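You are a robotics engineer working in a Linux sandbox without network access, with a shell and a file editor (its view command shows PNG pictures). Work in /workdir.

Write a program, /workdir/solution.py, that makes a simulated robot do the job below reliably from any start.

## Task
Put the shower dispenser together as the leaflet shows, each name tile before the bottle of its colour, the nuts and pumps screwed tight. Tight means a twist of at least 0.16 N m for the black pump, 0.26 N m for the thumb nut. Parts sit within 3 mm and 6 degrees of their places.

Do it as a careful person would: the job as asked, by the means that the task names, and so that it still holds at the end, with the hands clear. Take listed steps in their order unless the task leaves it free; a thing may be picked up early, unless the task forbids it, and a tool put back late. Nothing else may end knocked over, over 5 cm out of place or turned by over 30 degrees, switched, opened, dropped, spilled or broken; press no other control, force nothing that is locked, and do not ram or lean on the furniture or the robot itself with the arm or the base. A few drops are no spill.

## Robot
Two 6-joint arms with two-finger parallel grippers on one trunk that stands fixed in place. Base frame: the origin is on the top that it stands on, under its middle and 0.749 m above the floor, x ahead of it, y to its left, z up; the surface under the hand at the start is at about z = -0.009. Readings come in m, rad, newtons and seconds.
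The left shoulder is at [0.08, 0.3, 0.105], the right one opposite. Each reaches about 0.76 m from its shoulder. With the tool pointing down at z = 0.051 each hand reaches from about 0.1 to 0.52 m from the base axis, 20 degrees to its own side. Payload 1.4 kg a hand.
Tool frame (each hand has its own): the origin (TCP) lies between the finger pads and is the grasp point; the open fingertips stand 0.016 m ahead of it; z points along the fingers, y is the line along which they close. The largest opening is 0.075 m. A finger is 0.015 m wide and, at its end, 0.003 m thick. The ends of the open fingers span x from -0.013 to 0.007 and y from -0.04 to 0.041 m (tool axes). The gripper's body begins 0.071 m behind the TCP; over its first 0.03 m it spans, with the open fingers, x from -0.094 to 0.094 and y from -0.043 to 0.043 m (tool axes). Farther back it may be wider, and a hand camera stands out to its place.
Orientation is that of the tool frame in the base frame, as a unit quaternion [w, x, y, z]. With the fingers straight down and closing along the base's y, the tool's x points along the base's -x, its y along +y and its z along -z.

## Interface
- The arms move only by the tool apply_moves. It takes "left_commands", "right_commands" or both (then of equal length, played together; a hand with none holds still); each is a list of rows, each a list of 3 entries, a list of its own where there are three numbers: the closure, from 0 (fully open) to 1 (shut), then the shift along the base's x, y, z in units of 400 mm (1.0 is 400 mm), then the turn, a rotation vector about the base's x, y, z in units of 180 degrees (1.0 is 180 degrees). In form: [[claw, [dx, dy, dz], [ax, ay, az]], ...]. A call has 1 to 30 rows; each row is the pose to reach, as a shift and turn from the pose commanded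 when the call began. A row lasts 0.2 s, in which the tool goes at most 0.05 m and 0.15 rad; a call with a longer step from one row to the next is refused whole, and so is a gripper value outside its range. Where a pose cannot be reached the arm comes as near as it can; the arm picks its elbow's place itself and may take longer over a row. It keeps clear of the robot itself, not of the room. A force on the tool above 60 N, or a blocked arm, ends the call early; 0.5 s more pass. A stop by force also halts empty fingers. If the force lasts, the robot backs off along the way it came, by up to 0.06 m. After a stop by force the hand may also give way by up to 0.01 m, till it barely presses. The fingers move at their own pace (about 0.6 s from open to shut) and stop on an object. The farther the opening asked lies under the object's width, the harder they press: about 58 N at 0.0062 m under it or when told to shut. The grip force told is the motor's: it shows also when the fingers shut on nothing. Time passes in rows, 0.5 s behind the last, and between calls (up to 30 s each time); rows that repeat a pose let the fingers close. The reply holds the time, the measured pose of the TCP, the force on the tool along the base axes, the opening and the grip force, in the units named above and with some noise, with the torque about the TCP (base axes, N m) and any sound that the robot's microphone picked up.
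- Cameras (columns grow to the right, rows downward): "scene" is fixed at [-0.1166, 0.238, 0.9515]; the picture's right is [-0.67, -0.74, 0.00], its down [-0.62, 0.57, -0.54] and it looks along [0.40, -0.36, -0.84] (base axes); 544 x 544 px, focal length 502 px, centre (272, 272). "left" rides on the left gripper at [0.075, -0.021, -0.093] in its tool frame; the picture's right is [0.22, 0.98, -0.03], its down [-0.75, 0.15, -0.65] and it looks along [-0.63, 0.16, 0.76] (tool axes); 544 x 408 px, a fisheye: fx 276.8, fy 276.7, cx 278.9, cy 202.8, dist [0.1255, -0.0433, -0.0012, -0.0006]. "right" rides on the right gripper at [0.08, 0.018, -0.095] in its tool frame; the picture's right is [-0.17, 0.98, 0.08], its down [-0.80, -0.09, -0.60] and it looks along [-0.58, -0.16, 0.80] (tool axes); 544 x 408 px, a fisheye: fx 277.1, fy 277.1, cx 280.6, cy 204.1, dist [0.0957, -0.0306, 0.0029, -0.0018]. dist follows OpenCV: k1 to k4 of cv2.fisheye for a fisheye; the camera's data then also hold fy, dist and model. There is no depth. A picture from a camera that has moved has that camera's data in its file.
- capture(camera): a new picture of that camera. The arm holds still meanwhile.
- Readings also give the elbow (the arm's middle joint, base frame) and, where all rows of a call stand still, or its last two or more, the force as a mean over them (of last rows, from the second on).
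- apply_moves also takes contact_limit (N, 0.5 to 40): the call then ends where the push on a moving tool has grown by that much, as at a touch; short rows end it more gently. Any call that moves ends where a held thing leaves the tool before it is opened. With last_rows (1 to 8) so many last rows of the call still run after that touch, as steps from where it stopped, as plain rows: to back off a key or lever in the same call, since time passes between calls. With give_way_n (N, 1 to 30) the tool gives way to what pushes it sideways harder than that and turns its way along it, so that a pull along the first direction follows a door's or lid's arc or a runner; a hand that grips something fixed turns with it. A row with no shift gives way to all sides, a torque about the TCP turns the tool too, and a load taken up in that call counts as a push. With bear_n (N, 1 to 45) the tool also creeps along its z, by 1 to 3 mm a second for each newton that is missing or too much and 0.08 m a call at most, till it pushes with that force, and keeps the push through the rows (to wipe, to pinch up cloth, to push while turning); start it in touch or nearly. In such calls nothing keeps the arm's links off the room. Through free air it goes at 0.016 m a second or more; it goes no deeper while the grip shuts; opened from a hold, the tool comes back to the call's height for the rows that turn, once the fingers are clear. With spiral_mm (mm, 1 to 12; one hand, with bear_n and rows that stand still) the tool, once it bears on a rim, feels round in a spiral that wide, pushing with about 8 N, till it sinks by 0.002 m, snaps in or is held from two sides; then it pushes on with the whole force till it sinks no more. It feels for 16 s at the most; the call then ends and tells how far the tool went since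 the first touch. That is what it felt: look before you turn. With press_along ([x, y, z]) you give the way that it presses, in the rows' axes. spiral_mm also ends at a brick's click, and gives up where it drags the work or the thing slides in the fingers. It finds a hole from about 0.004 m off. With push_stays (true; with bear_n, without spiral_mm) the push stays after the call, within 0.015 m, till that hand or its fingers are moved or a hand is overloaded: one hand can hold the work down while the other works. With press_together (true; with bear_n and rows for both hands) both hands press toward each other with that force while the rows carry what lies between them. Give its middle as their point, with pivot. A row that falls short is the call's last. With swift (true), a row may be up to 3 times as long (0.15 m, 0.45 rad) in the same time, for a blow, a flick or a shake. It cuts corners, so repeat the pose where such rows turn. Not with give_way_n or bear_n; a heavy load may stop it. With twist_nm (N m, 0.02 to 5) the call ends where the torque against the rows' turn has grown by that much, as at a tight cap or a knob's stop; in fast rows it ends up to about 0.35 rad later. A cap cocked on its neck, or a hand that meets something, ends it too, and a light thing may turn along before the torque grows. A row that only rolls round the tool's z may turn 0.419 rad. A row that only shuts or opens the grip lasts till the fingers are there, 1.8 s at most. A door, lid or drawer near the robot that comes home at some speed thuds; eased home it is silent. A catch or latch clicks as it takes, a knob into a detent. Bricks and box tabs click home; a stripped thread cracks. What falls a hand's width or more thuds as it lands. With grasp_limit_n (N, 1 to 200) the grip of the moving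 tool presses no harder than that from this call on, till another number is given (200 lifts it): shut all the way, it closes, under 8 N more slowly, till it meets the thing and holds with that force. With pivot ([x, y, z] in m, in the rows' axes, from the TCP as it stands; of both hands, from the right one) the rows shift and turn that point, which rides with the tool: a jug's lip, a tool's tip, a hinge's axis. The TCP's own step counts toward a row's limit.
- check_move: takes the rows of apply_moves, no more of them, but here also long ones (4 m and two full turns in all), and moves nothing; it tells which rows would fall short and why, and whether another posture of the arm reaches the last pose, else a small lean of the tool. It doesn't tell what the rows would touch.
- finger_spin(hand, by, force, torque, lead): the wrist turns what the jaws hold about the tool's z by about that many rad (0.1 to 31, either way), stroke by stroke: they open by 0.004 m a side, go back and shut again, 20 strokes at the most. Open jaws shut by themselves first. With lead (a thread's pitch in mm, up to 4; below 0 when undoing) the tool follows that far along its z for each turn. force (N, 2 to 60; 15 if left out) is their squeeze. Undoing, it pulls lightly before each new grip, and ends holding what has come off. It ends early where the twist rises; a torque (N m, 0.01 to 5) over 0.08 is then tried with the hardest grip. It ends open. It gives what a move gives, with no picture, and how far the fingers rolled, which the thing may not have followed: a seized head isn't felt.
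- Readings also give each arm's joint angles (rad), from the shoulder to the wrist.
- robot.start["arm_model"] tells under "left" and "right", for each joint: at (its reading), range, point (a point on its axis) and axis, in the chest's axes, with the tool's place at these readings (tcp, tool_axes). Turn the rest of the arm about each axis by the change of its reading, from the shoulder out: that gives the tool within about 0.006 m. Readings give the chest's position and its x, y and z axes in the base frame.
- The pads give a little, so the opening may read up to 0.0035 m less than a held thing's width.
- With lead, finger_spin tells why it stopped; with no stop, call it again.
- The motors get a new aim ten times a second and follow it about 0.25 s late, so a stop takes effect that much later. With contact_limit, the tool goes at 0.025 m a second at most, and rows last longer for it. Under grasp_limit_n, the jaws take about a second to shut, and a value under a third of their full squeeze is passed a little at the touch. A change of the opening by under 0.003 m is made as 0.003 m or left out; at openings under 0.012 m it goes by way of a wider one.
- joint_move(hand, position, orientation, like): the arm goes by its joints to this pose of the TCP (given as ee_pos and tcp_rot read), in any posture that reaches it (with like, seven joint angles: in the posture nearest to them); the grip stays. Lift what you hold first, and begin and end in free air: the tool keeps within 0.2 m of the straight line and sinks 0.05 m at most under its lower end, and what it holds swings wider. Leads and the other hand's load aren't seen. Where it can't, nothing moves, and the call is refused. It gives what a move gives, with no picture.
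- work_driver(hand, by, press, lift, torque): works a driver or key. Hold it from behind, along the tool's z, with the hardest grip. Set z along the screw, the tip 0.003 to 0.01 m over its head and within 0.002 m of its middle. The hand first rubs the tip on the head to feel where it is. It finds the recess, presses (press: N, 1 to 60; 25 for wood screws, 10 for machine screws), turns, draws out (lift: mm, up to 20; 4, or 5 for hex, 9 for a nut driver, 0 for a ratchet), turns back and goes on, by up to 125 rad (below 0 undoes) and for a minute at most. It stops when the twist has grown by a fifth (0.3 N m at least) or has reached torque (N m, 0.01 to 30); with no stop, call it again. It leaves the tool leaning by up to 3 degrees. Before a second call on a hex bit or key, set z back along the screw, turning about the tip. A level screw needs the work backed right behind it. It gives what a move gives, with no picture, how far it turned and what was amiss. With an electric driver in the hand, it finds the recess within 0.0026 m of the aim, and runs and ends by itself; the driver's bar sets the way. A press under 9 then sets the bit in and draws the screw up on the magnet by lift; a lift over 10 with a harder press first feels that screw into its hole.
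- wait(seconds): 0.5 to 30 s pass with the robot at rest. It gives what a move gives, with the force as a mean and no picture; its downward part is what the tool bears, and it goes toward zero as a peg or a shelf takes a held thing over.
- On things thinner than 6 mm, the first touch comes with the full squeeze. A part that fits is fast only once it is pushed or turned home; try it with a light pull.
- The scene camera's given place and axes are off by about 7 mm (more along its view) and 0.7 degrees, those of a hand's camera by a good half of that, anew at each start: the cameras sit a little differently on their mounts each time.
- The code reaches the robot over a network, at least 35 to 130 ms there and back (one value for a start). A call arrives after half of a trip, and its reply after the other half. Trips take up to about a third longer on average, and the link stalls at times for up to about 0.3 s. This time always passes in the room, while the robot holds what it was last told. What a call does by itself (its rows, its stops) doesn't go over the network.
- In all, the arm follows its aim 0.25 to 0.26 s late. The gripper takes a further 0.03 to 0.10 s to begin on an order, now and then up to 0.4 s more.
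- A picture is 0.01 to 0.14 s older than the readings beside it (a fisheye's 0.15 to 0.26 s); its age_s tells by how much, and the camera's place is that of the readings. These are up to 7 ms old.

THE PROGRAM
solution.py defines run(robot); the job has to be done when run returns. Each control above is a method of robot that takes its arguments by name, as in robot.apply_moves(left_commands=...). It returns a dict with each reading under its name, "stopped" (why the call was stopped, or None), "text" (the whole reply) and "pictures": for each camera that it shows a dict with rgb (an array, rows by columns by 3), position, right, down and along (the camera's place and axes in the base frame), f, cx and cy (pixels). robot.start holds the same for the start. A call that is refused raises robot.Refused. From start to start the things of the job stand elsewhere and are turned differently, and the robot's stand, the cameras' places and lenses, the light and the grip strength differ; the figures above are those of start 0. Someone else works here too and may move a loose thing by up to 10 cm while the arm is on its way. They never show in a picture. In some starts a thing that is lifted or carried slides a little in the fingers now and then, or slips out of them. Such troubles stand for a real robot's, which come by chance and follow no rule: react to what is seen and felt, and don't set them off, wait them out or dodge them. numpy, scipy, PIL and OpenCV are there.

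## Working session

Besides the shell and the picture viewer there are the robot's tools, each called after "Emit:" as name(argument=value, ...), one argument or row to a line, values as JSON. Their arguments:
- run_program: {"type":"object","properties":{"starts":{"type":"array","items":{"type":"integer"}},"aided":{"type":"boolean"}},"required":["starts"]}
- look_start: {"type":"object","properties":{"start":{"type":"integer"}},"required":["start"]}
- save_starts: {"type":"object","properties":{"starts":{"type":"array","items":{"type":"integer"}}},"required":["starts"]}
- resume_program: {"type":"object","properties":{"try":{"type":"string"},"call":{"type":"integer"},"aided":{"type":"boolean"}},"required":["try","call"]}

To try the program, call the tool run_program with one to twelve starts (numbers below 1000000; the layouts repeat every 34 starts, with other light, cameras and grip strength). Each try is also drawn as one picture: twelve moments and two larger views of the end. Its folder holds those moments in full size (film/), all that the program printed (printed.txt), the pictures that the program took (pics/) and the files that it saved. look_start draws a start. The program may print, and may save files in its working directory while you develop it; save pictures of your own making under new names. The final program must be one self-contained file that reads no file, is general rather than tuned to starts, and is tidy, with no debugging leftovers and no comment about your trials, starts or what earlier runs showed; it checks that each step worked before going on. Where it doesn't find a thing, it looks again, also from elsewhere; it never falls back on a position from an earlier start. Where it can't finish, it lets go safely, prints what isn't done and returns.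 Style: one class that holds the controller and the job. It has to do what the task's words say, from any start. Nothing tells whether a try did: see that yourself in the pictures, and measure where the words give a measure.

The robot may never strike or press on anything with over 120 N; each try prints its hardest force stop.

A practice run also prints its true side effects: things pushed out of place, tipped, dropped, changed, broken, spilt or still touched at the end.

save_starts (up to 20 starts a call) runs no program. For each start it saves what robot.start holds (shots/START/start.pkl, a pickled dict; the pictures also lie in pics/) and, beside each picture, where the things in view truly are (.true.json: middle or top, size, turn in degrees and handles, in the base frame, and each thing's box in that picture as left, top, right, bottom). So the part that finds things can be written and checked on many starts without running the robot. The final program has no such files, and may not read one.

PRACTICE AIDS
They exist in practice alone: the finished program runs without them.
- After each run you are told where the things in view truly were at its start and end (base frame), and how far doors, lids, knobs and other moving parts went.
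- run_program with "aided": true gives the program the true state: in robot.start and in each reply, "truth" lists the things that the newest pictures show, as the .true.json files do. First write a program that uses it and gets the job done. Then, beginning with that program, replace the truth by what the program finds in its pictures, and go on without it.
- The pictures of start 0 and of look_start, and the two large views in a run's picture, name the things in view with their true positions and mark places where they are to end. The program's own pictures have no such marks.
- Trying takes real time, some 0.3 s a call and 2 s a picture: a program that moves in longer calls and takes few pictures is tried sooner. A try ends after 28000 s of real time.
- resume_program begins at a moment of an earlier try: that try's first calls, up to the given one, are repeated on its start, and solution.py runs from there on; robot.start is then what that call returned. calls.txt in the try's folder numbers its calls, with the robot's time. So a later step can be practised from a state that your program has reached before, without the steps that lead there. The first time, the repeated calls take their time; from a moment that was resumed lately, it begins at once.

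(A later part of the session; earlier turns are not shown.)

```bash
cd /workdir; ls; ls src dev; wc -l src/*.py; cat data/plan_038.txt | tail -50; pgrep -af python
```

```text
build.py
data
dev
lay.py
lg.sh
m.py
pics
runs
shots
sm.sh
solution.py
src
start0
v
z.py
dev:
__pycache__
a.txt
b.txt
ba1.py
ba2.py
ba3.py
ba4.py
cam.py
core.py
e.py
ed.py
ex.py
exp.py
fing.pkl
g1.py
g2.py
harness.py
kin.py
map.pkl
meas0.py
meas1.py
meas2.py
mont.py
offl.py
plot.py
prep.py
sol.py
sol_old.py
t_b12.py
t_ba5.py
t_ba6.py
t_bias.py
t_cal.py
t_ck.py
t_collar.py
t_conf.py
t_det.py
t_det2.py
t_det3.py
t_det4.py
t_det5.py
t_dims.py
t_fing.py
t_fing2.py
t_guard.py
t_guard2.py
t_guard3.py
t_h.py
t_hold.py
t_jump.py
t_last.py
t_leaf.py
t_map.py
t_map2.py
t_map3.py
t_neck.py
t_nut.py
t_o.py
t_p3.py
t_plan.py
t_plan2.py
t_pulse.py
t_pulse2.py
t_pump.py
t_pump2.py
t_pump3.py
t_pump4.py
t_pumps.py
t_q.py
t_self.py
t_settle.py
t_surv.py
t_surv2.py
t_tile.py
t_tile2.py
t_tile3.py
t_tube.py
t_why.py
t_why2.py
t_x.py
t_yaw.py
worlds.py

src:
00_geometry.py
10_arm.py
20_shapes.py
25_parts.py
30_vision.py
35_calibration.py
40_finding.py
45_grips.py
50_motion.py
55_paths.py
60_seeing.py
65_planning.py
70_handling.py
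80_job.py
   116 src/00_geometry.py
   135 src/10_arm.py
   120 src/20_shapes.py
   103 src/25_parts.py
   150 src/30_vision.py
   133 src/35_calibration.py
   161 src/40_finding.py
    63 src/45_grips.py
   117 src/50_motion.py
    86 src/55_paths.py
   244 src/60_seeing.py
    85 src/65_planning.py
   252 src/70_handling.py
    85 src/80_job.py
  1850 total
 0 |bot r2 r2 l3 |bar r6 |nut r3(6) r10(6) |pum r4(6) r4(6) r10* r4(6) |til l3 r9/3 r12/3f 14s 
 1 |bot r2 l2 r3 |bar l6 |nut r3(6) r25* l3(6) |pum r10* r4(6) r15* l4(6) r17* r5(7) |til l3 l3 l6 41s 
 2 |bot l2 r2 l3 |bar l6 |nut r4(6) r4(6) |pum r4(6) r5(6) r5(11) |til l3 l3 l3 10s 
 3 |bot r2 l2 l3 |bar r7 |nut l3(6) r4(6) |pum r5(6) r5(6) r15* r4(6) |til l3 l7/3 l7/3 17s 
 4 |bot l2 l2 l5 |bar l7 |nut l4(6) l4(6) |pum r4(5) l4(6) l17* l5(10) |til l3 l3 l8/3 13s 
 5 |bot l2 l2 l5 |bar r7 |nut l5(6) r5(6) |pum r4(6) l6(6) r14* r4(6) |til l3 l3 l3 13s 
 6 |bot l2 l2 l3 |bar l7 |nut l3(6) l4(6) |pum r6(7) r10* r5(6) l19* r4(7) |til l5 l5 l5 24s 
 7 |bot l2 l2 l6 |bar l6 |nut l5(6) l5(6) |pum r4(6) r6(6) l16* l5(9) |til l3 l3 l4 16s 
 8 |bot r2 r3 r6 |bar r8 |nut r4(6) r5(6) |pum r4(6) r6(6) r18* l5(6) |til r3 r3 r4 19s 
 9 |bot r2 r2 l5 |bar r6 |nut r4(6) r6(7) |pum r5(6) r12(6) |til l3 l7/3 l7* r3 24s 
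10 |bot l2 l3 l3 |bar l12/2 |nut r4(7) l5(7) |pum l5(6) l9(6) l17* l4(9) |til l3 l3 l8/3 14s 
11 |bot r2 r2 l3 |bar r6 |nut r5(6) r5(6) |pum r5(5) r5(6) r10* r5(6) |til r3 r3 r7/3 13s 
12 |bot linf linf |bar linf |nut linf(7) linf(7) |pum linf(6) linf(7) linf(7) |til linf linf linf 43s 
     bottle take [0.44 0.37][inf, inf] fit [ 0.31 -0.12][inf, inf]
     bottle take [0.34 0.24][inf, inf] fit [ 0.31 -0.04][inf, inf]
     bar take [0.13 0.05][inf, inf] fit [ 0.31 -0.04][inf, inf]
     nut take [ 0.02 -0.17][inf, inf] fit [0.3  0.08][2.0, 2.0]
     nut take [0.39 0.02][inf, inf] fit [ 0.31 -0.17][3.0, 2.0]
     pump take [ 0.35 -0.28][inf, inf] fit [ 0.31 -0.04][1.0, 1.0]
     pump take [ 0.14 -0.45][inf, inf] fit [0.3  0.03][1.0, 1.0]
     pump take [ 0.2  -0.41][inf, inf] fit [ 0.31 -0.12][2.0, 2.0]
     tile take [0.16 0.34][inf, inf] fit [ 0.25 -0.12][inf, inf]
     tile take [0.16 0.41][inf, inf] fit [ 0.25 -0.05][inf, inf]
     tile take [0.16 0.26][inf, inf] fit [0.25 0.03][inf, inf]
13 |bot r2 l2 r4 |bar r7 |nut r4(6) r12* r3(6) |pum r10* l4(6) r11* r5(8) r17* l4(6) |til l3 r3 l7* r3 52s 
14 |bot r2 r2 l3 |bar r6 |nut r4(6) r4(6) |pum r8(6) r10* l4(6) r11* l5(6) |til r3 r3 r14/6f 22s 
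15 |bot r2 l3 l4 |bar r7 |nut r4(7) r4(6) |pum r4(6) r5(6) r9* r4(7) |til l3 l7* r2 l7* r2 22s 
16 |bot l2 l2 l2 |bar l9 |nut l4(6) l6(6) |pum l4(7) r12* r4(6) l18* r4(17) |til l3 l4 l4 25s 
17 |bot l2 r2 r2 |bar r7 |nut r4(6) r5(6) |pum r5(6) r6(6) r19* r4(6) |til l3 r3 r13/6f 22s 
18 |bot r2 r4 r5 |bar r8 |nut r5(7) r8(6) |pum r5(6) r6(11) r6(6) |til l3 l3 r3 25s 
19 |bot l2 l2 l4 |bar l12/2 |nut l3(6) l3(6) |pum r5(7) l5(7) r14* l5(11) |til l3 l12/3f l15/6f 23s 
```

```bash
cd /workdir; cat src/00_geometry.py src/10_arm.py src/20_shapes.py src/25_parts.py
```

```text
"""Assemble the shower dispenser with two soft arms and their hand cameras.

The arms first look over the table and calibrate their joints and cameras on its
pattern. Parts are found and followed by fitting their outlines to the pictures.
Each part is then taken, carried and fitted in the order of the leaflet: bottles,
locking bar, thumb nuts, pumps, name tiles.

Poses are 4 x 4 matrices in the base frame, with z counted from the table's top;
units are m, rad, N and s.
"""
import contextlib
import functools
import itertools
import math
from types import SimpleNamespace as Record

import cv2
import numpy as np
from scipy.sparse.csgraph import dijkstra
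from scipy.spatial.transform import Rotation

X, Y, Z = np.eye(3)
DEG = np.pi / 180


# ---------------------------------------------------------------- geometry

def length(v):
    return np.sqrt(np.sum(np.square(v), axis=-1))


def unit(v):
    return v / (length(v)[..., None] + 1e-12)


def dot(a, b):
    return np.sum(a * b, axis=-1)


def shift(x=0.0, y=0.0, z=0.0):
    """Translation; the arguments may be arrays."""
    offset = np.stack(np.broadcast_arrays(x, y, z), -1)
    pose = np.tile(np.eye(4), offset.shape[:-1] + (1, 1))
    pose[..., :3, 3] = offset
    return pose


def turn(axis, angle):
    """Rotation about the axis "x", "y" or "z"; the angle may be an array."""
    i, j = {"x": (1, 2), "y": (2, 0), "z": (0, 1)}[axis]
    pose = np.tile(np.eye(4), np.shape(angle) + (1, 1))
    pose[..., i, i] = pose[..., j, j] = np.cos(angle)
    pose[..., j, i] = np.sin(angle)
    pose[..., i, j] = -np.sin(angle)
    return pose


def invert(pose):
    return np.linalg.inv(pose)


def apply(pose, points):
    """Points (n x 3) carried by one pose or by a stack of poses."""
    return points @ pose[..., :3, :3].swapaxes(-1, -2) + pose[..., None, :3, 3]


def nudge(pose, step):
    """The pose shifted by step[:3] and turned about its origin by step[3:]."""
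    result = pose.copy()
    result[:3, 3] += step[:3]
    result[:3, :3] = Rotation.from_rotvec(step[3:]).as_matrix() @ pose[:3, :3]
    return result


def gap(start, end):
    """The step for nudge that leads from one pose to another."""
    spin = Rotation.from_matrix(end[:3, :3] @ start[:3, :3].T).as_rotvec()
    return np.r_[end[:3, 3] - start[:3, 3], spin]


def between(start, end, step):
    """Poses on the straight way from start (left out) to end, step (m) or 5 * step (rad) apart at most."""
    whole = gap(start, end)
    count = int(max(length(whole[:3]), length(whole[3:]) / 5) / step) + 1
    return np.array([nudge(start, whole * (n + 1) / count) for n in range(count)])


def yaw_of(pose):
    return np.arctan2(pose[1, 0], pose[0, 0])


def upright(pose):
    return shift(*pose[:3, 3]) @ turn("z", yaw_of(pose))


def grid(*axes):
    """Every combination of the given values, one flat array for each axis."""
    return [a.ravel() for a in np.meshgrid(*axes, indexing="ij")]


def shortest_way(roads, is_open):
    """The nodes on the shortest way from node 0 to node 1 by open roads, given their lengths; None if none is found."""
    is_open = functools.cache(lambda a, b, test=is_open: test([a, b]))
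    for _ in range(150):
        onward = dijkstra(roads, indices=1, return_predecessors=True)[1]
        way = [0, onward[0]]
        while way[-1] > 1:
            way.append(onward[way[-1]])
        if way[-1] != 1:
            break
        blocked = [(a, b) for a, b in zip(way, way[1:]) if not is_open(a, b)]
        if not blocked:
            return way
        for a, b in blocked:
            roads[a, b] = roads[b, a] = 0
    return None
# ---------------------------------------------------------------- the arms
# Joint angles q: swing, shoulder, elbow, wrist pitch, wrist yaw, roll.
# side is 1 for the left arm and -1 for the right one.

UPPER_ARM, FOREARM, WRIST, ELBOW_BEND = 0.264, 0.2522, 0.074, 0.2402
TCP_FROM_WRIST = np.array([0.044, 0.0, 0.1663])
JOINT_LOW = np.array([-2.58, -1.53, 0.3, -1.535, -1.5, -2.055])
JOINT_HIGH = np.array([2.58, 2.05, 3.05, 1.535, 1.5, 2.055])
# The widest opening of the fingers, and by how much they open wider than what they take.
FULL_OPENING, SPARE = 0.075, 0.012
# How far a joint's command must lead it, backward and forward, to overcome its friction; what share of its load
# adds to that friction; and by what share of the lead the joint jerks when it comes free.
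DEAD_BAND = np.array([(0.8, 0.85, 0.85, 1.35, 0.95, 0.95), (0.65, 0.4, 0.45, 1.3, 0.95, 0.95)]) * DEG
LOAD_FRICTION = np.array([[0.175], [0.125]])
JERK = np.array([0.08, 0.14, 0.12, 0.07, 0.06, 0.05])
STIFFNESS = np.array([80, 80, 80, 40, 10, 10])
JOINT_SETS = np.array(list(itertools.product((0, 1), repeat=6))[1:])
# Expected value and spread of what is calibrated: six joint offsets, four flexes under weight and
# three plays; the camera's shift and turn on its mount; the shift and turn of the arm's base.
JOINT_TRIMS, CAMERA_TRIMS, BASE_TRIMS = np.s_[:13], np.s_[13:19], np.s_[19:]
TRIM_MEAN = np.r_[np.zeros(6), np.array([0.035, 0.03, 0.19, 0.18, 0.09, 0.05, 0.18]) * DEG,
                  np.zeros(6), 0, 0, 0.005, 0, -DEG, 0]
TRIM_SPREAD = np.r_[np.array([0.4, 0.5, 1, 1.7, 1.5, 2.5, 0.015, 0.02, 0.05, 0.07, 0.04, 0.06, 0.1]) * DEG,
                    0.005, 0.003, 0.005, np.full(3, 0.25 * DEG), 0.01, 0.004, 0.006, np.array([0.2, 0.4, 0.1]) * DEG]


def linkage(base, q):
    """A point on each joint's axis, these axes, and the tool's pose."""
    swing, shoulder, elbow, pitch, yaw, roll = np.moveaxis(np.asarray(q, float), -1, 0)
    plane = base @ turn("z", swing)
    out, across, up, origin = np.moveaxis(plane[..., :3, :], -1, 0)
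    points = [origin, origin + 0.02 * out]
    for size, angle in ((UPPER_ARM, shoulder), (FOREARM, shoulder + elbow - ELBOW_BEND),
                        (WRIST, shoulder + elbow + pitch)):
        points.append(points[-1] + size * (np.sin(angle)[..., None] * out + np.cos(angle)[..., None] * up))
    wrist = plane @ turn("y", shoulder + elbow + pitch)
    tool = wrist @ turn("x", yaw) @ turn("z", roll)
    tool[..., :3, 3] = points[-1] + tool[..., :3, :3] @ TCP_FROM_WRIST
    axes = [up, across, across, across, wrist[..., :3, 0], tool[..., :3, 2]]
    return np.stack(points + points[-1:], -2), np.stack(axes, -2), tool


def tool_pose(base, q):
    return linkage(base, q)[2]


def joint_angles(base, tool):
    """Inverse kinematics, elbow up; NaN where the pose is too far away."""
    tool = invert(base) @ tool
    wrist = tool[..., :3, 3] - tool[..., :3, :3] @ TCP_FROM_WRIST
    swing = np.arctan2(wrist[..., 1], wrist[..., 0])
    local = turn("z", -swing) @ tool
    slope = np.arctan2(local[..., 0, 2], local[..., 2, 2]) % (2 * np.pi)
    out = length(wrist[..., :2]) - 0.02 - WRIST * np.sin(slope)
    up = wrist[..., 2] - WRIST * np.cos(slope)
    cosine = (out ** 2 + up ** 2 - UPPER_ARM ** 2 - FOREARM ** 2) / (2 * UPPER_ARM * FOREARM)
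    bend = np.arccos(np.where(np.abs(cosine) <= 1, cosine, np.nan))
    shoulder = np.arctan2(out, up) - np.arctan2(FOREARM * np.sin(bend), UPPER_ARM + FOREARM * cosine)
    return np.stack([swing, shoulder, bend + ELBOW_BEND, slope - shoulder - bend - ELBOW_BEND,
                     -np.arcsin(np.clip(local[..., 1, 2], -1, 1)),
                     np.arctan2(local[..., 1, 0], local[..., 1, 1])], -1)


def jacobian(base, q, point):
    """Shift (rows 0-2) and turn (rows 3-5) of a point of the hand for each joint."""
    points, axes, _ = linkage(base, q)
    return np.r_[np.cross(axes, point - points).T, axes.T]


def load_on(q):
    """The torque that the arm's weight puts on each joint."""
    points, axes, tool = linkage(shift(), q)
    masses = np.array([1.47, 0.98, 0.47, 0.4, 0.7])
    centres = np.array([points[1:3].mean(0), points[2:4].mean(0), points[4], points[4] + 0.036 * tool[:3, 2],
                        points[4] + tool[:3, :3] @ [0.005, 0, 0.07]])
    return 9.81 * masses @ np.tril(dot(np.cross(axes, Z), centres[:, None] - points), 1)


def error_terms(q, heading):
    """Matrix from the joint trims to the true joint angles less the readings."""
    load = load_on(q)
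    play = np.diag([-heading, 0, 0, np.tanh(load[3] / 0.1), np.tanh(load[4] / 0.1), 0])
    return np.c_[np.eye(6), np.diag(load)[:, 1:5], play[:, [0, 3, 4]]]


def lead_for(arm, q, ways):
    """What to add to the command of joints that are to move in these ways (from -1 to 1), for rows of angles."""
    bands = DEAD_BAND + arm.drag + [LOAD_FRICTION * np.abs(load_on(row)) / STIFFNESS for row in q]
    return ways * np.where(ways > 0, bands[:, 1], bands[:, 0])


def finger_balls(opening):
    """Balls (x, y, z, radius) that fill the two fingers, in the tool frame."""
    rows = ((0.014, 0.002, (-0.008, -0.002, 0.004)), (0.007, 0.0025, (-0.013, -0.005, 0.003)),
            (-0.002, 0.0035, (-0.02, -0.009, 0.002)), (-0.012, 0.0045, (-0.028, -0.014, 0.001)),
            (-0.024, 0.007, (-0.037, -0.019, -0.001)), (-0.038, 0.01, (-0.048, -0.026, -0.003)),
            (-0.056, 0.014, (-0.07, -0.05, -0.028, -0.006)), (-0.068, 0.009, (-0.092,)))
    return np.array([(x, sign * (opening / 2 + radius), z, radius)
                     for sign in (1, -1) for z, radius, places in rows for x in places])


def hand_balls(side, opening):
    """Balls that fill the fingers, the gripper's body and its camera."""
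    plate = [(x, y, -0.084, 0.014) for x in (-0.083, -0.058, -0.033, -0.008) for y in (-0.03, 0, 0.03)]
    motor = [(-0.044, 0, z, 0.033) for z in (-0.11, -0.14, -0.175)]
    stalk = [(x, -0.2 * x * side, -0.122, 0.012) for x in (0, 0.025, 0.05)]
    return np.r_[finger_balls(opening), plate, motor, stalk, [(0.087, -0.017 * side, -0.108, 0.024)]]


def carry(poses, balls):
    """The balls, once for each pose."""
    return np.dstack([apply(poses, balls[:, :3]), np.tile(balls[:, 3], (len(poses), 1))])


def link_balls(points, axes):
    """Balls that fill the arm from the shoulder to the wrist, in the base frame."""
    shoulder, elbow, knuckle, wrist = (points[..., i, :] for i in range(1, 5))
    crown = elbow + 0.06 * unit(np.cross(knuckle - elbow, axes[..., 1, :]))
    centres = ([shoulder + k * (elbow - shoulder) for k in (0, 0.27, 0.52, 0.76, 1)]
               + [crown + k * (knuckle - crown) for k in (0.15, 0.36, 0.57, 0.78, 1)]
               + [wrist + 0.07 * unit(np.cross(wrist - knuckle, axes[..., 1, :]))])
    centres = np.stack(centres, -2)
    radii = np.array([0.045, 0.042, 0.042, 0.042, 0.055, 0.055, 0.04, 0.04, 0.04, 0.045, 0.042])
    return np.concatenate([centres, np.broadcast_to(radii[:, None], centres.shape[:-1] + (1,))], -1)


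def subdivide(path, step):
    """The joint path, less its start, in steps of at most step (m) and 3 * step (rad) of the tool."""
    steps = []
    for start, end in zip(path, path[1:]):
        poses = tool_pose(shift(), np.linspace(start, end, 9))
        change = np.diff(poses, axis=0)
        fastest = max(length(change[:, :3, 3]).max(), length(length(change[:, :3, :3])).max() / 18 ** 0.5)
        steps.extend(np.linspace(start, end, int(8.2 * fastest / step) + 2)[1:])
    return np.array(steps)
# ---------------------------------------------------------------- shapes
# A piece is a pair (solids, edges).
# A solid is a row: centre, half sizes, and 0 for a box, 2 for a cylinder along z or 3 for a ball.
# An edge sample is a row: point, tangent (anticlockwise round its face), normal of
# its face, normal of the face beyond, rounding radius, and the colour weights by
# which the inside stands out from the outside (zero if that isn't known).

ANY, DARK, LIGHT, YELLOW = (0, 0, 0), (-0.58, -0.58, -0.58), (0.58, 0.58, 0.58), (0.7, 0.35, -1.05)


def edge_rows(points, tangent, face, beyond, rounding, contrast):
    columns = [np.broadcast_to(c, points.shape) for c in (points, tangent, face, beyond)]
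    return np.c_[np.hstack(columns), np.full(len(points), rounding), np.broadcast_to(contrast, points.shape)]


def line(start, end, face, beyond, step, rounding=0.0, contrast=ANY):
    start, end = np.asarray(start, float), np.asarray(end, float)
    count = max(1, round(length(end - start) / step))
    points = start + (np.arange(count)[:, None] + 0.5) / count * (end - start)
    return edge_rows(points, unit(end - start), face, beyond, rounding, contrast)


def rim(centre, radius, facing=1, contrast=DARK, flat=True, count=16):
    """A circle that faces up or down: a hole in a face (flat) or a cylinder's end."""
    radial = turn("z", np.arange(count) * 2 * np.pi / count)[:, :3, 0]
    points, face, tangent = centre + radius * radial, facing * Z, np.cross(facing * Z, radial)
    edges = edge_rows(points, tangent, face, face if flat else radial, 0, contrast)
    if not flat:
        edges = np.r_[edges, edge_rows(points, -tangent, radial, face, 0, contrast)]
    return np.zeros((0, 7)), edges


def recess(centre, size_x, size_y, step, contrast=DARK):
    """The rim of a rectangular recess in a face that looks up."""
    corners = centre + np.array([(1, 1, 0), (-1, 1, 0), (-1, -1, 0), (1, -1, 0)]) * [size_x / 2, size_y / 2, 0]
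    return np.zeros((0, 7)), np.vstack([line(corners[i - 1], corners[i], Z, Z, step, 0, contrast) for i in range(4)])


def box(centre, size, step, rounding=0.0, contrast=ANY):
    half = np.array(size) / 2
    edges = []
    for face, beyond in itertools.permutations([X, Y, Z, -X, -Y, -Z], 2):
        along = np.cross(face, beyond) * (half - rounding)
        if along.any():
            middle = centre + (face + beyond) * (half - rounding)
            edges.append(line(middle - along, middle + along, face, beyond, step, rounding, contrast))
    return np.array([[*centre, *half, 0]]), np.vstack(edges)


def cylinder(x, y, bottom, top, radius, step, contrast=ANY, ends=(1, -1), count=16):
    low, high = np.array([x, y, bottom]), np.array([x, y, top])
    edges = [line(a, b, 0 * Z, 0 * Z, step, radius, contrast) for a, b in ((low, high), (high, low))]
    edges += [rim(high if end > 0 else low, radius, end, contrast, False, count)[1] for end in ends]
    return np.array([[*(low + high) / 2, radius, radius, (top - bottom) / 2, 2]]), np.vstack(edges)


def cluster(balls):
    return np.c_[balls[:, [0, 1, 2, 3, 3, 3]], np.full(len(balls), 3)], np.zeros((0, 16))


def make_shape(pieces, scale=1.0):
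    solids, edges = (np.vstack(rows) for rows in zip(*pieces))
    solids[:, :6] *= scale
    edges[:, [0, 1, 2, 12]] *= scale
    low, high = (solids[:, :3] - solids[:, 3:6]).min(0), (solids[:, :3] + solids[:, 3:6]).max(0)
    return Record(solids=solids, edges=edges, low=low, high=high, centre=(low + high) / 2,
                  radius=length(high - low) / 2)


def moved(shape, offset):
    """The shape as a piece of a larger one."""
    return shape.solids + np.r_[offset, np.zeros(4)], shape.edges + np.r_[offset, np.zeros(13)]


def centre_of(thing):
    return thing.pose[:3, :3] @ thing.shape.centre + thing.pose[:3, 3]


def corners_of(thing):
    """The eight corners of each of the thing's solids."""
    signs = np.array(grid(*[(-1, 1)] * 3)).T
    return apply(thing.pose, thing.shape.solids[:, None, :3] + signs * thing.shape.solids[:, None, 3:6])


def distance_to(solids, points):
    """Signed distance of points from the solids."""
    nearest = np.full(len(points), np.inf)
    for solid in solids:
        outside, curved = np.abs(points - solid[:3]) - solid[3:6], int(solid[6])
        if curved:
            outside = np.c_[length(points[:, :curved] - solid[:curved]) - solid[3], outside[:, curved:]]
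        nearest = np.minimum(nearest, length(np.maximum(outside, 0)) + np.minimum(outside.max(1), 0))
    return nearest


def clearance(balls, thing):
    """For each row of balls (x, y, z, radius), its distance from the thing, if that is under 0.04."""
    shape, distance = thing.shape, np.full(balls.shape[:2], 0.04)
    local = (balls[..., :3] - thing.pose[:3, 3]) @ thing.pose[:3, :3]
    outside = np.abs(local - shape.centre) - (shape.high - shape.centre)
    near = np.maximum(np.maximum(outside[..., 0], outside[..., 1]), outside[..., 2]) < balls[..., 3] + 0.04
    if near.any():
        distance[near] = distance_to(shape.solids, local[near]) - balls[near, 3]
    return distance.min(1)


def hidden_by(shape, pose, eye, points, margin):
    """Which points the shape, grown by the margin, hides from the eye."""
    origin = (eye - pose[:3, 3]) @ pose[:3, :3] - shape.solids[:, :3]
    ray = ((points - eye) @ pose[:3, :3] + 1e-9)[:, None]
    half = np.maximum(shape.solids[:, 3:6] + margin, 1e-4)
    middle, spread = -origin / ray, np.abs(half / ray)
    enter, leave = (middle - spread).max(-1), (middle + spread).min(-1)
    square = dot(ray[..., :2], ray[..., :2])
    middle = -dot(ray[..., :2], origin[:, :2]) / square
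    spread = middle ** 2 - (dot(origin[:, :2], origin[:, :2]) - half[:, 0] ** 2) / square
    spread = np.where(shape.solids[:, 6] > 0, np.sqrt(np.maximum(spread, 0)), np.inf)
    enter, leave = np.maximum(enter, middle - spread), np.minimum(leave, middle + spread)
    reached = np.minimum(leave, enter + 5 * max(margin, 0) / length(ray))
    return ((enter < leave) & (leave > 0) & (reached < 1)).any(1)
# ---------------------------------------------------------------- the dispenser
# Nominal sizes; one common scale is measured on the stand. The stand's x runs from
# left to right, its y from the name tiles to the bottles. A part's origin is the
# middle of its underside (for a pump, of its collar's).

PITCH, ROW_Y, SLOT_Y, POST_X = 0.0751, 0.016, -0.0402, 0.1302
FLOOR_Z, PLATE_Z, POST_Z, STUD_Z = 0.008, 0.028, 0.114, 0.13
BODY_Z, NECK_Z, BAR_Z, NUT_Z, COLLAR_Z, TUBE_Z, TILE_Z = 0.1044, 0.132, 0.006, 0.015, 0.0185, -0.085, 0.034
TABLE_SIZE, LEAFLET_SIZE, LEAFLET_SLOPE = (1.3, 0.85), (0.42, 0.3), 60 * DEG
PLACES = (-PITCH, 0, PITCH)
# The range of turns in which a thing's front faces the robot.
FACING = (-165 * DEG, -15 * DEG)
# Where step 2 shows the three bottles, in parts of the leaflet's half width and of its height.
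LEAFLET_BOTTLES = np.array([(-0.32, 0.685, 0), (-0.228, 0.675, 0), (-0.135, 0.665, 0)])
# For each kind of thing: how many there are, and what share of its outline must be seen.
STOCK = {"stand": (1, 0.55), "pump holder": (1, 0.2), "tile holder": (1, 0.35), "bar": (1, 0.56),
         "bottle": (3, 0.42), "tile": (3, 0.35), "pump": (3, 0.38), "nut": (2, 0.33)}

# Where the parts come to rest in the stand, in the order of the leaflet.
SEATS = {"bottle": [(x, ROW_Y, FLOOR_Z) for x in PLACES], "bar": [(0, ROW_Y, POST_Z)],
         "nut": [(x, ROW_Y, 0.1266) for x in (-POST_X, POST_X)],
         "pump": [(x, ROW_Y, 0.1315) for x in (0, -PITCH, PITCH)],
         "tile": [(x, SLOT_Y, 0.016) for x in PLACES]}
THREADS = {"nut": Record(turns=6.9, travel=0.0066, torque=0.26), "pump": Record(turns=1.7, travel=0.0065, torque=0.16)}


def pieces_of(kind):
    if kind == "stand":
        pieces = [box((0, 0, PLATE_Z / 2), (0.3, 0.11, PLATE_Z), 0.009)]
        for x in PLACES:
            pieces += [recess((x, ROW_Y, PLATE_Z), 0.0497, 0.0497, 0.0085),
                       recess((x, SLOT_Y, PLATE_Z), 0.0475, 0.0074, 0.008)]
        for x in (-POST_X, POST_X):
            pieces += [cylinder(x, ROW_Y, PLATE_Z, POST_Z, 0.007, 0.01, ends=()),
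                       cylinder(x, ROW_Y, POST_Z, STUD_Z, 0.003, 0.005, ends=())]
        return pieces
    if kind == "bottle":
        return [box((0, 0, BODY_Z / 2), (0.0477, 0.0477, BODY_Z), 0.0062, 0.0035),
                cylinder(0, 0, BODY_Z, NECK_Z, 0.011, 0.003, ends=()), rim(NECK_Z * Z, 0.0077, count=36)]
    if kind == "bar":
        return ([box((0, 0, BAR_Z / 2), (0.2895, 0.0377, BAR_Z), 0.009)]
                + [rim((x, 0, BAR_Z), 0.013, contrast=ANY) for x in PLACES]
                + [rim((x, 0, BAR_Z), 0.004, count=8) for x in (-POST_X, POST_X)])
    if kind == "nut":
        return [cylinder(0, 0, 0.004, NUT_Z, 0.013, 0.004, YELLOW, count=32), rim(NUT_Z * Z, 0.0032, count=10),
                cylinder(0, 0, 0, 0.004, 0.008, 0.004, YELLOW, (-1,))]
    if kind == "pump":
        return [cylinder(0, 0, 0, COLLAR_Z, 0.0154, 0.004, DARK), cylinder(0, 0, 0.034, 0.045, 0.0103, 0.004, DARK),
                cylinder(0, 0, COLLAR_Z, 0.034, 0.0045, 0.014, ends=()),
                cylinder(0, 0, TUBE_Z, 0, 0.0022, 0.005, ANY, (-1,), 6),
                box((0.019, 0, 0.0413), (0.022, 0.0057, 0.0057), 0.003, 0.0024, DARK)]
    if kind == "tile":
        return [box((0, 0, TILE_Z / 2), (0.046, 0.006, TILE_Z), 0.003)]
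    if kind == "tile holder":
        return [box((0, 0, 0.008), (0.22, 0.05, 0.016), 0.008, contrast=YELLOW)]
    if kind == "pump holder":
        return [box(centre, size, 0.01, contrast=YELLOW) for centre, size in (
            ((0, 0, 0.004), (0.21, 0.08, 0.008)), ((0, 0, 0.095), (0.21, 0.05, 0.01)),
            ((-0.1, 0, 0.05), (0.01, 0.05, 0.1)), ((0.1, 0, 0.05), (0.01, 0.05, 0.1)))]
    if kind == "bar rest":
        return [box((x, 0, 0.006), (0.02, 0.05, 0.012), 1) for x in (-0.09, 0.09)]
    if kind == "table":
        return [(box((0, 0, -0.02), TABLE_SIZE + (0.04,), 1)[0], recess(0 * Z, *TABLE_SIZE, 0.02, ANY)[1])]
    if kind == "walls":
        return [box(centre, (2, 2, 2), 9) for centre in ((-1.8, 0, 0), (1.75, 0, 0), (0, 1.42, 0))]
    behind = box((0, LEAFLET_SIZE[1] / 2, -0.05), LEAFLET_SIZE + (0.1,), 1)[0]
    return [(behind, recess((0, LEAFLET_SIZE[1] / 2, 0), *LEAFLET_SIZE, 0.01, LIGHT)[1])]


def rests_of(kind, scale):
    """The ways in which a thing may lie on the table, the usual one first."""
    return {
        "bottle": [shift(), shift(z=0.024 * scale) @ turn("y", 90 * DEG)],
        "bar": [shift(z=0.012 * scale), shift()],
        "nut": [shift(), shift(z=0.013 * scale) @ turn("y", 90 * DEG)],
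        "pump": [shift(z=0.018 * scale) @ turn("y", -98 * DEG), shift(z=0.024 * scale) @ turn("y", -92 * DEG)],
        "tile": [shift(z=0.003 * scale) @ turn("x", 90 * DEG), shift()],
        "pump holder": [shift(), shift(z=0.105 * scale) @ turn("y", 90 * DEG)],
    }.get(kind, [shift()])


def make_thing(kind, pose, scale=1.0, pieces=None):
    """A thing in the room. Once it is fitted, seat is its pose in the stand's frame."""
    return Record(kind=kind, pose=pose, shape=make_shape(pieces or pieces_of(kind), scale), seat=None,
                  inspected=False, failures=[], turned=0.0, tight=kind not in THREADS)


def hand_of(arm):
    """The gripper, as a thing that hides others."""
    fingers = [box((x, sign * (arm.opening + thick) / 2, z), (0.012 - 2 * x, thick, size), 1) for sign in (1, -1)
               for x, z, thick, size in ((-0.006, 0.008, 0.006, 0.018), (-0.017, -0.014, 0.012, 0.028))]
    return make_thing("robot", arm.tool, pieces=fingers + [box((-0.04, 0, -0.13), (0.092, 0.08, 0.204), 1),
                                                           box((0.05, 0, -0.115), (0.12, 0.07, 0.05), 1)])


def robot_fixtures(arms):
    """The scene camera's pole and the arms' feet."""
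    ends = [cylinder(x, 0, bottom, top, radius, 1) for x, bottom, top, radius in (
        (0, 0, 0.065, 0.058), (0, 0, 0.12, 0.044), (-0.155, 0.52, 1, 0.07))]
    foot = [box((0, 0, -0.08), size, 1) for size in ((0.048, 0.228, 0.08), (0.088, 0.2, 0.08), (0.088, 0.11, 0.18))]
    return [make_thing("robot", shift(), pieces=ends),
            make_thing("robot", shift(z=0.105) @ turn("y", -0.346), pieces=[cylinder(0, 0, 0, 0.46, 0.027, 1)]),
            *(make_thing("robot", arm.base, pieces=foot) for arm in arms)]
```

```bash
cd /workdir; cat src/30_vision.py src/35_calibration.py
```

```text
# ---------------------------------------------------------------- pictures

def make_view(picture):
    """A picture with its lens and its camera's pose as the robot reads it."""
    pose = shift(*picture["position"])
    left, _, right = np.linalg.svd(np.c_[picture["right"], picture["down"], picture["along"]])
    pose[:3, :3] = left @ right
    return Record(rgb=cv2.GaussianBlur(np.asarray(picture["rgb"], np.uint8), (0, 0), 0.6), pose=pose,
                  focal=np.array([picture["f"], picture["fy"]]),
                  centre=np.array([picture["cx"], picture["cy"]]), bend=np.r_[picture["dist"][::-1], 1])


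def project(view, points):
    local = (points - view.pose[:3, 3]) @ view.pose[:3, :3]
    aside = length(local[..., :2]) + 1e-12
    angle = np.arctan2(aside, local[..., 2])
    radius = angle * np.polyval(view.bend, np.minimum(angle ** 2, 2))
    return local[..., :2] * (radius / aside)[..., None] * view.focal + view.centre


def sample(image, pixels, mode=cv2.INTER_LINEAR):
    """The image at an array of pixel positions; zero outside it."""
    if not pixels.size:
        return np.zeros(pixels.shape[:-1] + image.shape[2:], image.dtype)
    values = cv2.remap(image, pixels.astype(np.float32).reshape(len(pixels), -1, 2), None, mode)
    return values.reshape(pixels.shape[:-1] + image.shape[2:])


def free_mask(view):
    """Non-zero where the picture shows neither the hand nor its own border."""
    mask = np.zeros(view.rgb.shape[:2], np.uint8)
    mask[3:-3, 3:-3] = 1
    rows, columns = np.indices(mask.shape)
    mask[np.hypot(columns - view.centre[0], rows - view.centre[1]) > 1.1 * view.focal[0]] = 0
    tool, opening = view.pose @ invert(view.arm.camera), view.opening
    sections = ((0.016, -0.006, 0.003), (-0.012, -0.03, 0.008), (-0.06, -0.075, 0.028), (-0.08, -0.075, 0.028))
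    hulls = [[(x, sign * (opening / 2 + y), z) for z, back, thick in pair for x in (back, 0.0055) for y in (0, thick)]
             for sign in (1, -1) for pair in zip(sections, sections[1:])]
    hulls.append(list(itertools.product((-0.1, 0.005), (-0.06, 0, 0.06), (-0.06, -0.2))))
    for hull in hulls:
        outline = cv2.convexHull(project(view, apply(tool, np.array(hull))).round().astype(np.int32))
        cv2.fillConvexPoly(mask, outline, 0)
    return cv2.erode(mask, np.ones((5, 5), np.uint8))


def in_sight(view, points, blockers=()):
    """Which points the view shows, given things that may hide them."""
    seen, blockers = sample(view.free, project(view, points), cv2.INTER_NEAREST) > 0, [*blockers, *view.blockers]
    if seen.any() and blockers:
        eye, middle = view.pose[:3, 3], points[seen].mean(0)
        centres = np.array([centre_of(thing) for thing in blockers]) - eye
        along = np.clip(centres @ unit(middle - eye), 0, length(middle - eye))
        aside = length(centres - along[:, None] * unit(middle - eye)) - length(points[seen] - middle).max()
        for thing, distance in zip(blockers, aside):
            if distance < thing.shape.radius:
                seen[seen] = ~hidden_by(thing.shape, thing.pose, eye, points[seen], 0.001)
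    return seen


def outline(view, shape, pose, blockers=()):
    """The shape's visible edge points, their outward normals in the picture and their contrasts."""
    eye = (view.pose[:3, 3] - pose[:3, 3]) @ pose[:3, :3]
    points, tangent, face, beyond, rounding, contrast = np.split(shape.edges, [3, 6, 9, 12, 13], 1)
    toward = unit(eye - points)
    outward = np.cross(tangent, toward)
    crease = (dot(beyond, toward) > 0) & (dot(beyond, face) < 0.5)
    seen = (dot(face, toward) >= 0) & (length(outward) > 0.3) & ~(crease & (rounding[:, 0] > 0))
    seen &= ~(crease & ((dot(beyond, toward) > dot(face, toward)) | contrast.any(1)))
    outward = unit(outward)
    local = points + rounding * outward
    world = apply(pose, local)
    seen[seen] = in_sight(view, world[seen], blockers)
    seen[seen] = ~hidden_by(shape, pose, view.pose[:3, 3], world[seen], -0.0018)
    pixels = project(view, world[seen])
    along = unit(project(view, apply(pose, local[seen] + 1e-4 * tangent[seen])) - pixels)
    return Record(view=view, points=local[seen], pixels=pixels, along=along,
                  normals=along[:, ::-1] * [-1, 1], contrast=contrast[seen], index=np.flatnonzero(seen))


def edge_strength(trace, offsets):
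    """For each edge point, how much the picture looks like that edge at offsets along its normal."""
    steps = np.r_[offsets[0] - 1, offsets[0] - 0.5, offsets, offsets[-1] + 0.5, offsets[-1] + 1]
    pixels = trace.pixels[:, None] + steps[:, None] * trace.normals[:, None]
    lanes = np.array([sample(trace.view.rgb, pixels + k * trace.along[:, None]) for k in (-1.5, 0, 1.5)], np.float32)
    lanes /= lanes.mean((0, 2), keepdims=True) + 20
    profile = lanes.mean(0)
    across = profile[:, :-4] - profile[:, 4:]
    lengthwise = length(lanes[0] - lanes[2])[:, 2:-2] / 1.5
    strength = np.where(trace.contrast.any(1)[:, None], dot(across, trace.contrast[:, None]), length(across))
    free = sample(trace.view.free, pixels[:, 2:-2], cv2.INTER_NEAREST)
    return np.maximum(strength - lengthwise, 0) * free


def edge_candidates(trace, reach, keep=3):
    """Offsets (px) and weights of the best few edges near each edge point."""
    offsets = np.arange(-np.ceil(reach), np.ceil(reach) + 0.1, 0.5)
    strength = edge_strength(trace, offsets)
    before, at, after = strength[:, :-2], strength[:, 1:-1], strength[:, 2:]
    peaks = np.where((at > before) & (at >= after) & (np.minimum(before, after) > 0), at, 0)
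    places = offsets[1:-1] + 0.25 * (after - before) / np.maximum(2 * at - before - after, 1e-6) * (peaks > 0)
    best = np.argsort(-peaks, 1)[:, :keep]
    peaks = np.take_along_axis(peaks, best, 1)
    weights = peaks ** 2 / (peaks ** 2 + 0.06 ** 2) * np.sqrt(peaks / (peaks[:, :1] + 1e-9))
    return np.take_along_axis(places, best, 1), weights


def agreement(trace):
    """For each edge point, from 0 to 1, how well an edge in the picture bears it out."""
    places, weights = edge_candidates(trace, 3)
    return (weights * np.exp(-(places / 1.3) ** 2)).max(1)


def fit_outline(views, shape, pose, spread, reaches, blockers=(), growth=0.0):
    """Move the shape until its outline lies on edges of the pictures.

    spread (6 x n) spans the likely steps from the given pose, and growth is the likely
    change in size; reaches (m) says how far to look for edges in each round. Gives the
    pose, the factor in size, the number of edge points in sight, and the share found of
    all of them and of those whose contrast is known.
    """
    spread = np.block([[spread, np.zeros((6, 1))], [np.zeros(spread.shape[1]), growth]])
    moved = np.zeros(spread.shape[1])
    start, pieces = pose, [(shape.solids, shape.edges)]
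    for reach in reaches:
        traces = [t for t in (outline(v, shape, pose, blockers) for v in views) if len(t.points) > 3]
        if not traces:
            break
        for trace in traces:
            world = apply(pose, trace.points)
            span = max(2.0, reach * trace.view.focal[0] / length(world - trace.view.pose[:3, 3]).mean())
            trace.places, trace.weights = edge_candidates(trace, span)
            slope = dot(project(trace.view, world + 1e-4 * np.eye(3)[:, None]) - trace.pixels, trace.normals).T / 1e-4
            lever = world - pose[:3, 3]
            trace.slope = np.c_[slope, np.cross(lever, slope), dot(lever, slope)] @ spread
            trace.span = np.full((len(world), 1), span)
        slope, places, weights, span = (np.vstack([getattr(t, name) for t in traces])
                                        for name in ("slope", "places", "weights", "span"))
        step = np.zeros_like(moved)
        for share in (0.7, 0.5, 0.35, 0.25, 0.25):
            width = np.maximum(share * span, 0.7)
            pull = weights * np.exp(-0.5 * ((places - (slope @ step)[:, None]) / width) ** 2)
            pull /= (pull.sum(1, keepdims=True) + 0.3) * width ** 2
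            step = np.linalg.solve(slope.T @ (slope * pull.sum(1)[:, None]) + np.eye(len(step)),
                                   slope.T @ dot(pull, places) - moved)
        moved += step
        pose, shape = nudge(start, spread[:6] @ moved), make_shape(pieces, 1 + spread[6] @ moved)
    traces = [outline(view, shape, pose, blockers) for view in views]
    found, marked = np.hstack([(agreement(trace), trace.contrast.any(1)) for trace in traces] + [([], [])])
    return Record(pose=pose, factor=1 + spread[6] @ moved, count=len(found), share=found.sum() / (len(found) + 5),
                  marked_share=found @ marked / (marked.sum() + 5))
# ---------------------------------------------------------------- calibration

CELL = 0.002
MAP_X, MAP_Y = np.arange(-0.2, 0.8, CELL), np.arange(-0.92, 0.92, CELL)


def map_pixels(view, height):
    """Where each cell of the table map, raised to the given height, lies in the picture."""
    x, y = np.meshgrid(MAP_X[::4] + 1.5 * CELL, MAP_Y[::4] + 1.5 * CELL, indexing="ij")
    points = np.stack([x, y, np.full_like(x, height)], -1)
    ray = view.pose[:3, 3] - points
    layers = np.dstack([project(view, points), length(ray) / ray[..., 2]]).astype(np.float32)
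    layers = cv2.resize(layers, (len(MAP_Y), len(MAP_X)))
    pixels = np.ascontiguousarray(layers[..., :2])
    return pixels, sample(view.free, pixels, cv2.INTER_NEAREST) * (layers[..., 2] < 2.2)


def table_pattern(view):
    """The faint pattern of the table as seen from above, and where a whole patch of it shows."""
    pixels, seen = map_pixels(view, 0)
    grey = sample(np.log(cv2.cvtColor(view.rgb, cv2.COLOR_RGB2GRAY).astype(np.float32) + 8), pixels)
    detail = cv2.GaussianBlur(grey, (0, 0), 0.7) - cv2.GaussianBlur(grey, (0, 0), 3)
    usable = cv2.erode(seen * (np.abs(detail) < 0.11), np.ones((27, 27), np.uint8))
    return np.clip(128 + 1000 * detail, 0, 255).astype(np.uint8), usable[::12, ::12].copy()


def patch_offset(patch, window):
    """How far from the window's middle the patch fits, or None if that isn't clear."""
    scores = cv2.matchTemplate(window, patch, cv2.TM_CCOEFF_NORMED)
    _, best, _, (column, row) = cv2.minMaxLoc(scores)
    near = scores[row - 1:row + 2, column - 1:column + 2]
    if best < 0.7 or near.shape != (3, 3):
        return None
    mixed = (near[0, 2] + near[2, 0] - near[0, 0] - near[2, 2]) / 4
    sharpness = np.array([[3 * best - near[:, 1].sum(), mixed], [mixed, 3 * best - near[1].sum()]])
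    if np.linalg.eigvalsh(sharpness)[0] < 0.04:
        return None
    fine = np.linalg.solve(sharpness, [near[2, 1] - near[0, 1], near[1, 2] - near[1, 0]]) / 2
    return fine + [row, column] - len(scores) // 2


def match_table(views, reach):
    """Rows of two view numbers and the rays by which both see one spot of the table."""
    patterns, usable = zip(*(table_pattern(view) for view in views))
    usable = np.array(usable)
    eyes = np.array([view.pose[:3, 3] for view in views])
    matches = []
    for i, j in np.argwhere(usable[:, 4:-4, 4:-4].sum(0) > 1) + 4:
        spot = np.array([MAP_X[12 * i], MAP_Y[12 * j], 0])
        first, *others = sorted(np.flatnonzero(usable[:, i, j]), key=lambda n: length(eyes[n] - spot))
        patch, window = (np.s_[12 * i - r:12 * i + r + 1, 12 * j - r:12 * j + r + 1] for r in (12, 12 + reach))
        for other in others:
            offset = patch_offset(patterns[first][patch], patterns[other][window])
            if offset is not None:
                matches.append(np.r_[first, other, unit(spot - eyes[first]) @ views[first].pose[:3, :3],
                                     unit(spot + np.r_[CELL * offset, 0] - eyes[other]) @ views[other].pose[:3, :3]])
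    return np.array(matches).reshape(-1, 8)


def match_equations(poses, matches, tolerance):
    """Normal equations of the matches for a shift and turn of each camera."""
    first, second = matches[:, :2].T.astype(int)
    ray, seen = (np.einsum("nij,nj->ni", poses[n, :3, :3], r)
                 for n, r in ((first, matches[:, 2:5]), (second, matches[:, 5:])))
    ray /= ray[:, 2:]
    lever = -ray * poses[first, 2, 3:]
    baseline = poses[first, :3, 3] - poses[second, :3, 3]
    aside = unit(np.cross(seen, baseline))
    axes = np.stack([aside, np.cross(seen, aside)], 1)
    expected = unit(baseline + lever)[:, None]
    miss = dot(axes, expected)
    by_spot = (axes - miss[..., None] * expected) / length(baseline + lever)[:, None, None]
    by_eye = by_spot - dot(by_spot, ray[:, None])[..., None] * Z
    rows = np.concatenate([by_eye, np.cross(lever[:, None], by_eye), -by_spot, np.cross(axes, seen[:, None]),
                           miss[..., None]], -1)
    rows *= (1 / tolerance / (2 + np.cumsum(miss ** 2, 1) / tolerance ** 2))[..., None]
    size = 6 * len(poses) + 1
    index = np.c_[6 * first[:, None] + np.arange(6), 6 * second[:, None] + np.arange(6), np.full(len(first), size - 1)]
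    normal = np.bincount((index[:, :, None] * size + index[:, None]).ravel(),
                         (rows.swapaxes(1, 2) @ rows).ravel(), size ** 2).reshape(size, size)
    return normal[:-1, :-1], normal[:-1, -1]


def set_trim(arm, trim):
    arm.trim = trim
    arm.base = nudge(arm.stated_base, trim[BASE_TRIMS])
    arm.camera = nudge(arm.stated_camera, trim[CAMERA_TRIMS])


def read_joints(reply, name, side):
    swing, shoulder, _, elbow, pitch, yaw, roll = reply[name + "_joint angles"]
    return np.array([-side * swing, shoulder, elbow, pitch, side * (np.pi / 2 - yaw), -side * roll])


def make_arm(start, name, side):
    base = shift(0.06, 0.3 * side, 0.105)
    reading = read_joints(start, name, side)
    arm = Record(name=name, side=side, stated_base=base, reading=reading, command=reading, heading=0.0, closure=0.0,
                 stated_camera=invert(tool_pose(base, reading)) @ make_view(start["pictures"][name]).pose,
                 drag=0.0, trail=[], part=None, grasp=None, width=0.0)
    set_trim(arm, TRIM_MEAN)
    return arm


def calibrate(arms, views, reaches):
    """Set the arms' trims and the views' poses so that all views agree on the table's pattern."""
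    count = 6 * len(views)
    mean = np.r_[np.zeros(count), TRIM_MEAN, TRIM_MEAN]
    spread = np.r_[np.full(count, 0.07 * DEG), TRIM_SPREAD, TRIM_SPREAD]
    trims = dict(zip((arm.name for arm in arms), np.arange(count, len(mean)).reshape(2, -1)))
    state = np.r_[mean[:count], arms[0].trim, arms[1].trim]
    for reach in reaches:
        matches = match_table(views, reach)
        for tolerance in np.geomspace(0.002 * reach, 0.001 + 0.0001 * reach, 6 + reach // 5):
            effect = np.zeros((count, len(state)))
            for arm in arms:
                set_trim(arm, state[trims[arm.name]])
            for n, view in enumerate(views):
                arm, own = view.arm, np.s_[6 * n:6 * n + 6]
                q = view.reading + view.terms @ arm.trim[JOINT_TRIMS] + state[own]
                tool = tool_pose(arm.base, q)
                view.pose = tool @ arm.camera
                by_base = np.eye(6)
                by_base[:3, 3:] = np.cross(view.pose[:3, 3] - arm.base[:3, 3], np.eye(3))
                effect[own, own] = jacobian(arm.base, q, view.pose[:3, 3])
                effect[own, trims[arm.name]] = np.c_[effect[own, own] @ view.terms,
                                                     np.kron(np.eye(2), tool[:3, :3]), by_base]
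            normal, slope = match_equations(np.array([view.pose for view in views]), matches, tolerance)
            state = state - np.linalg.solve(effect.T @ normal @ effect + np.diag(spread ** -2),
                                            effect.T @ slope + (state - mean) / spread ** 2)
        for view in views:
            view.free = free_mask(view)
    return len(matches)
```

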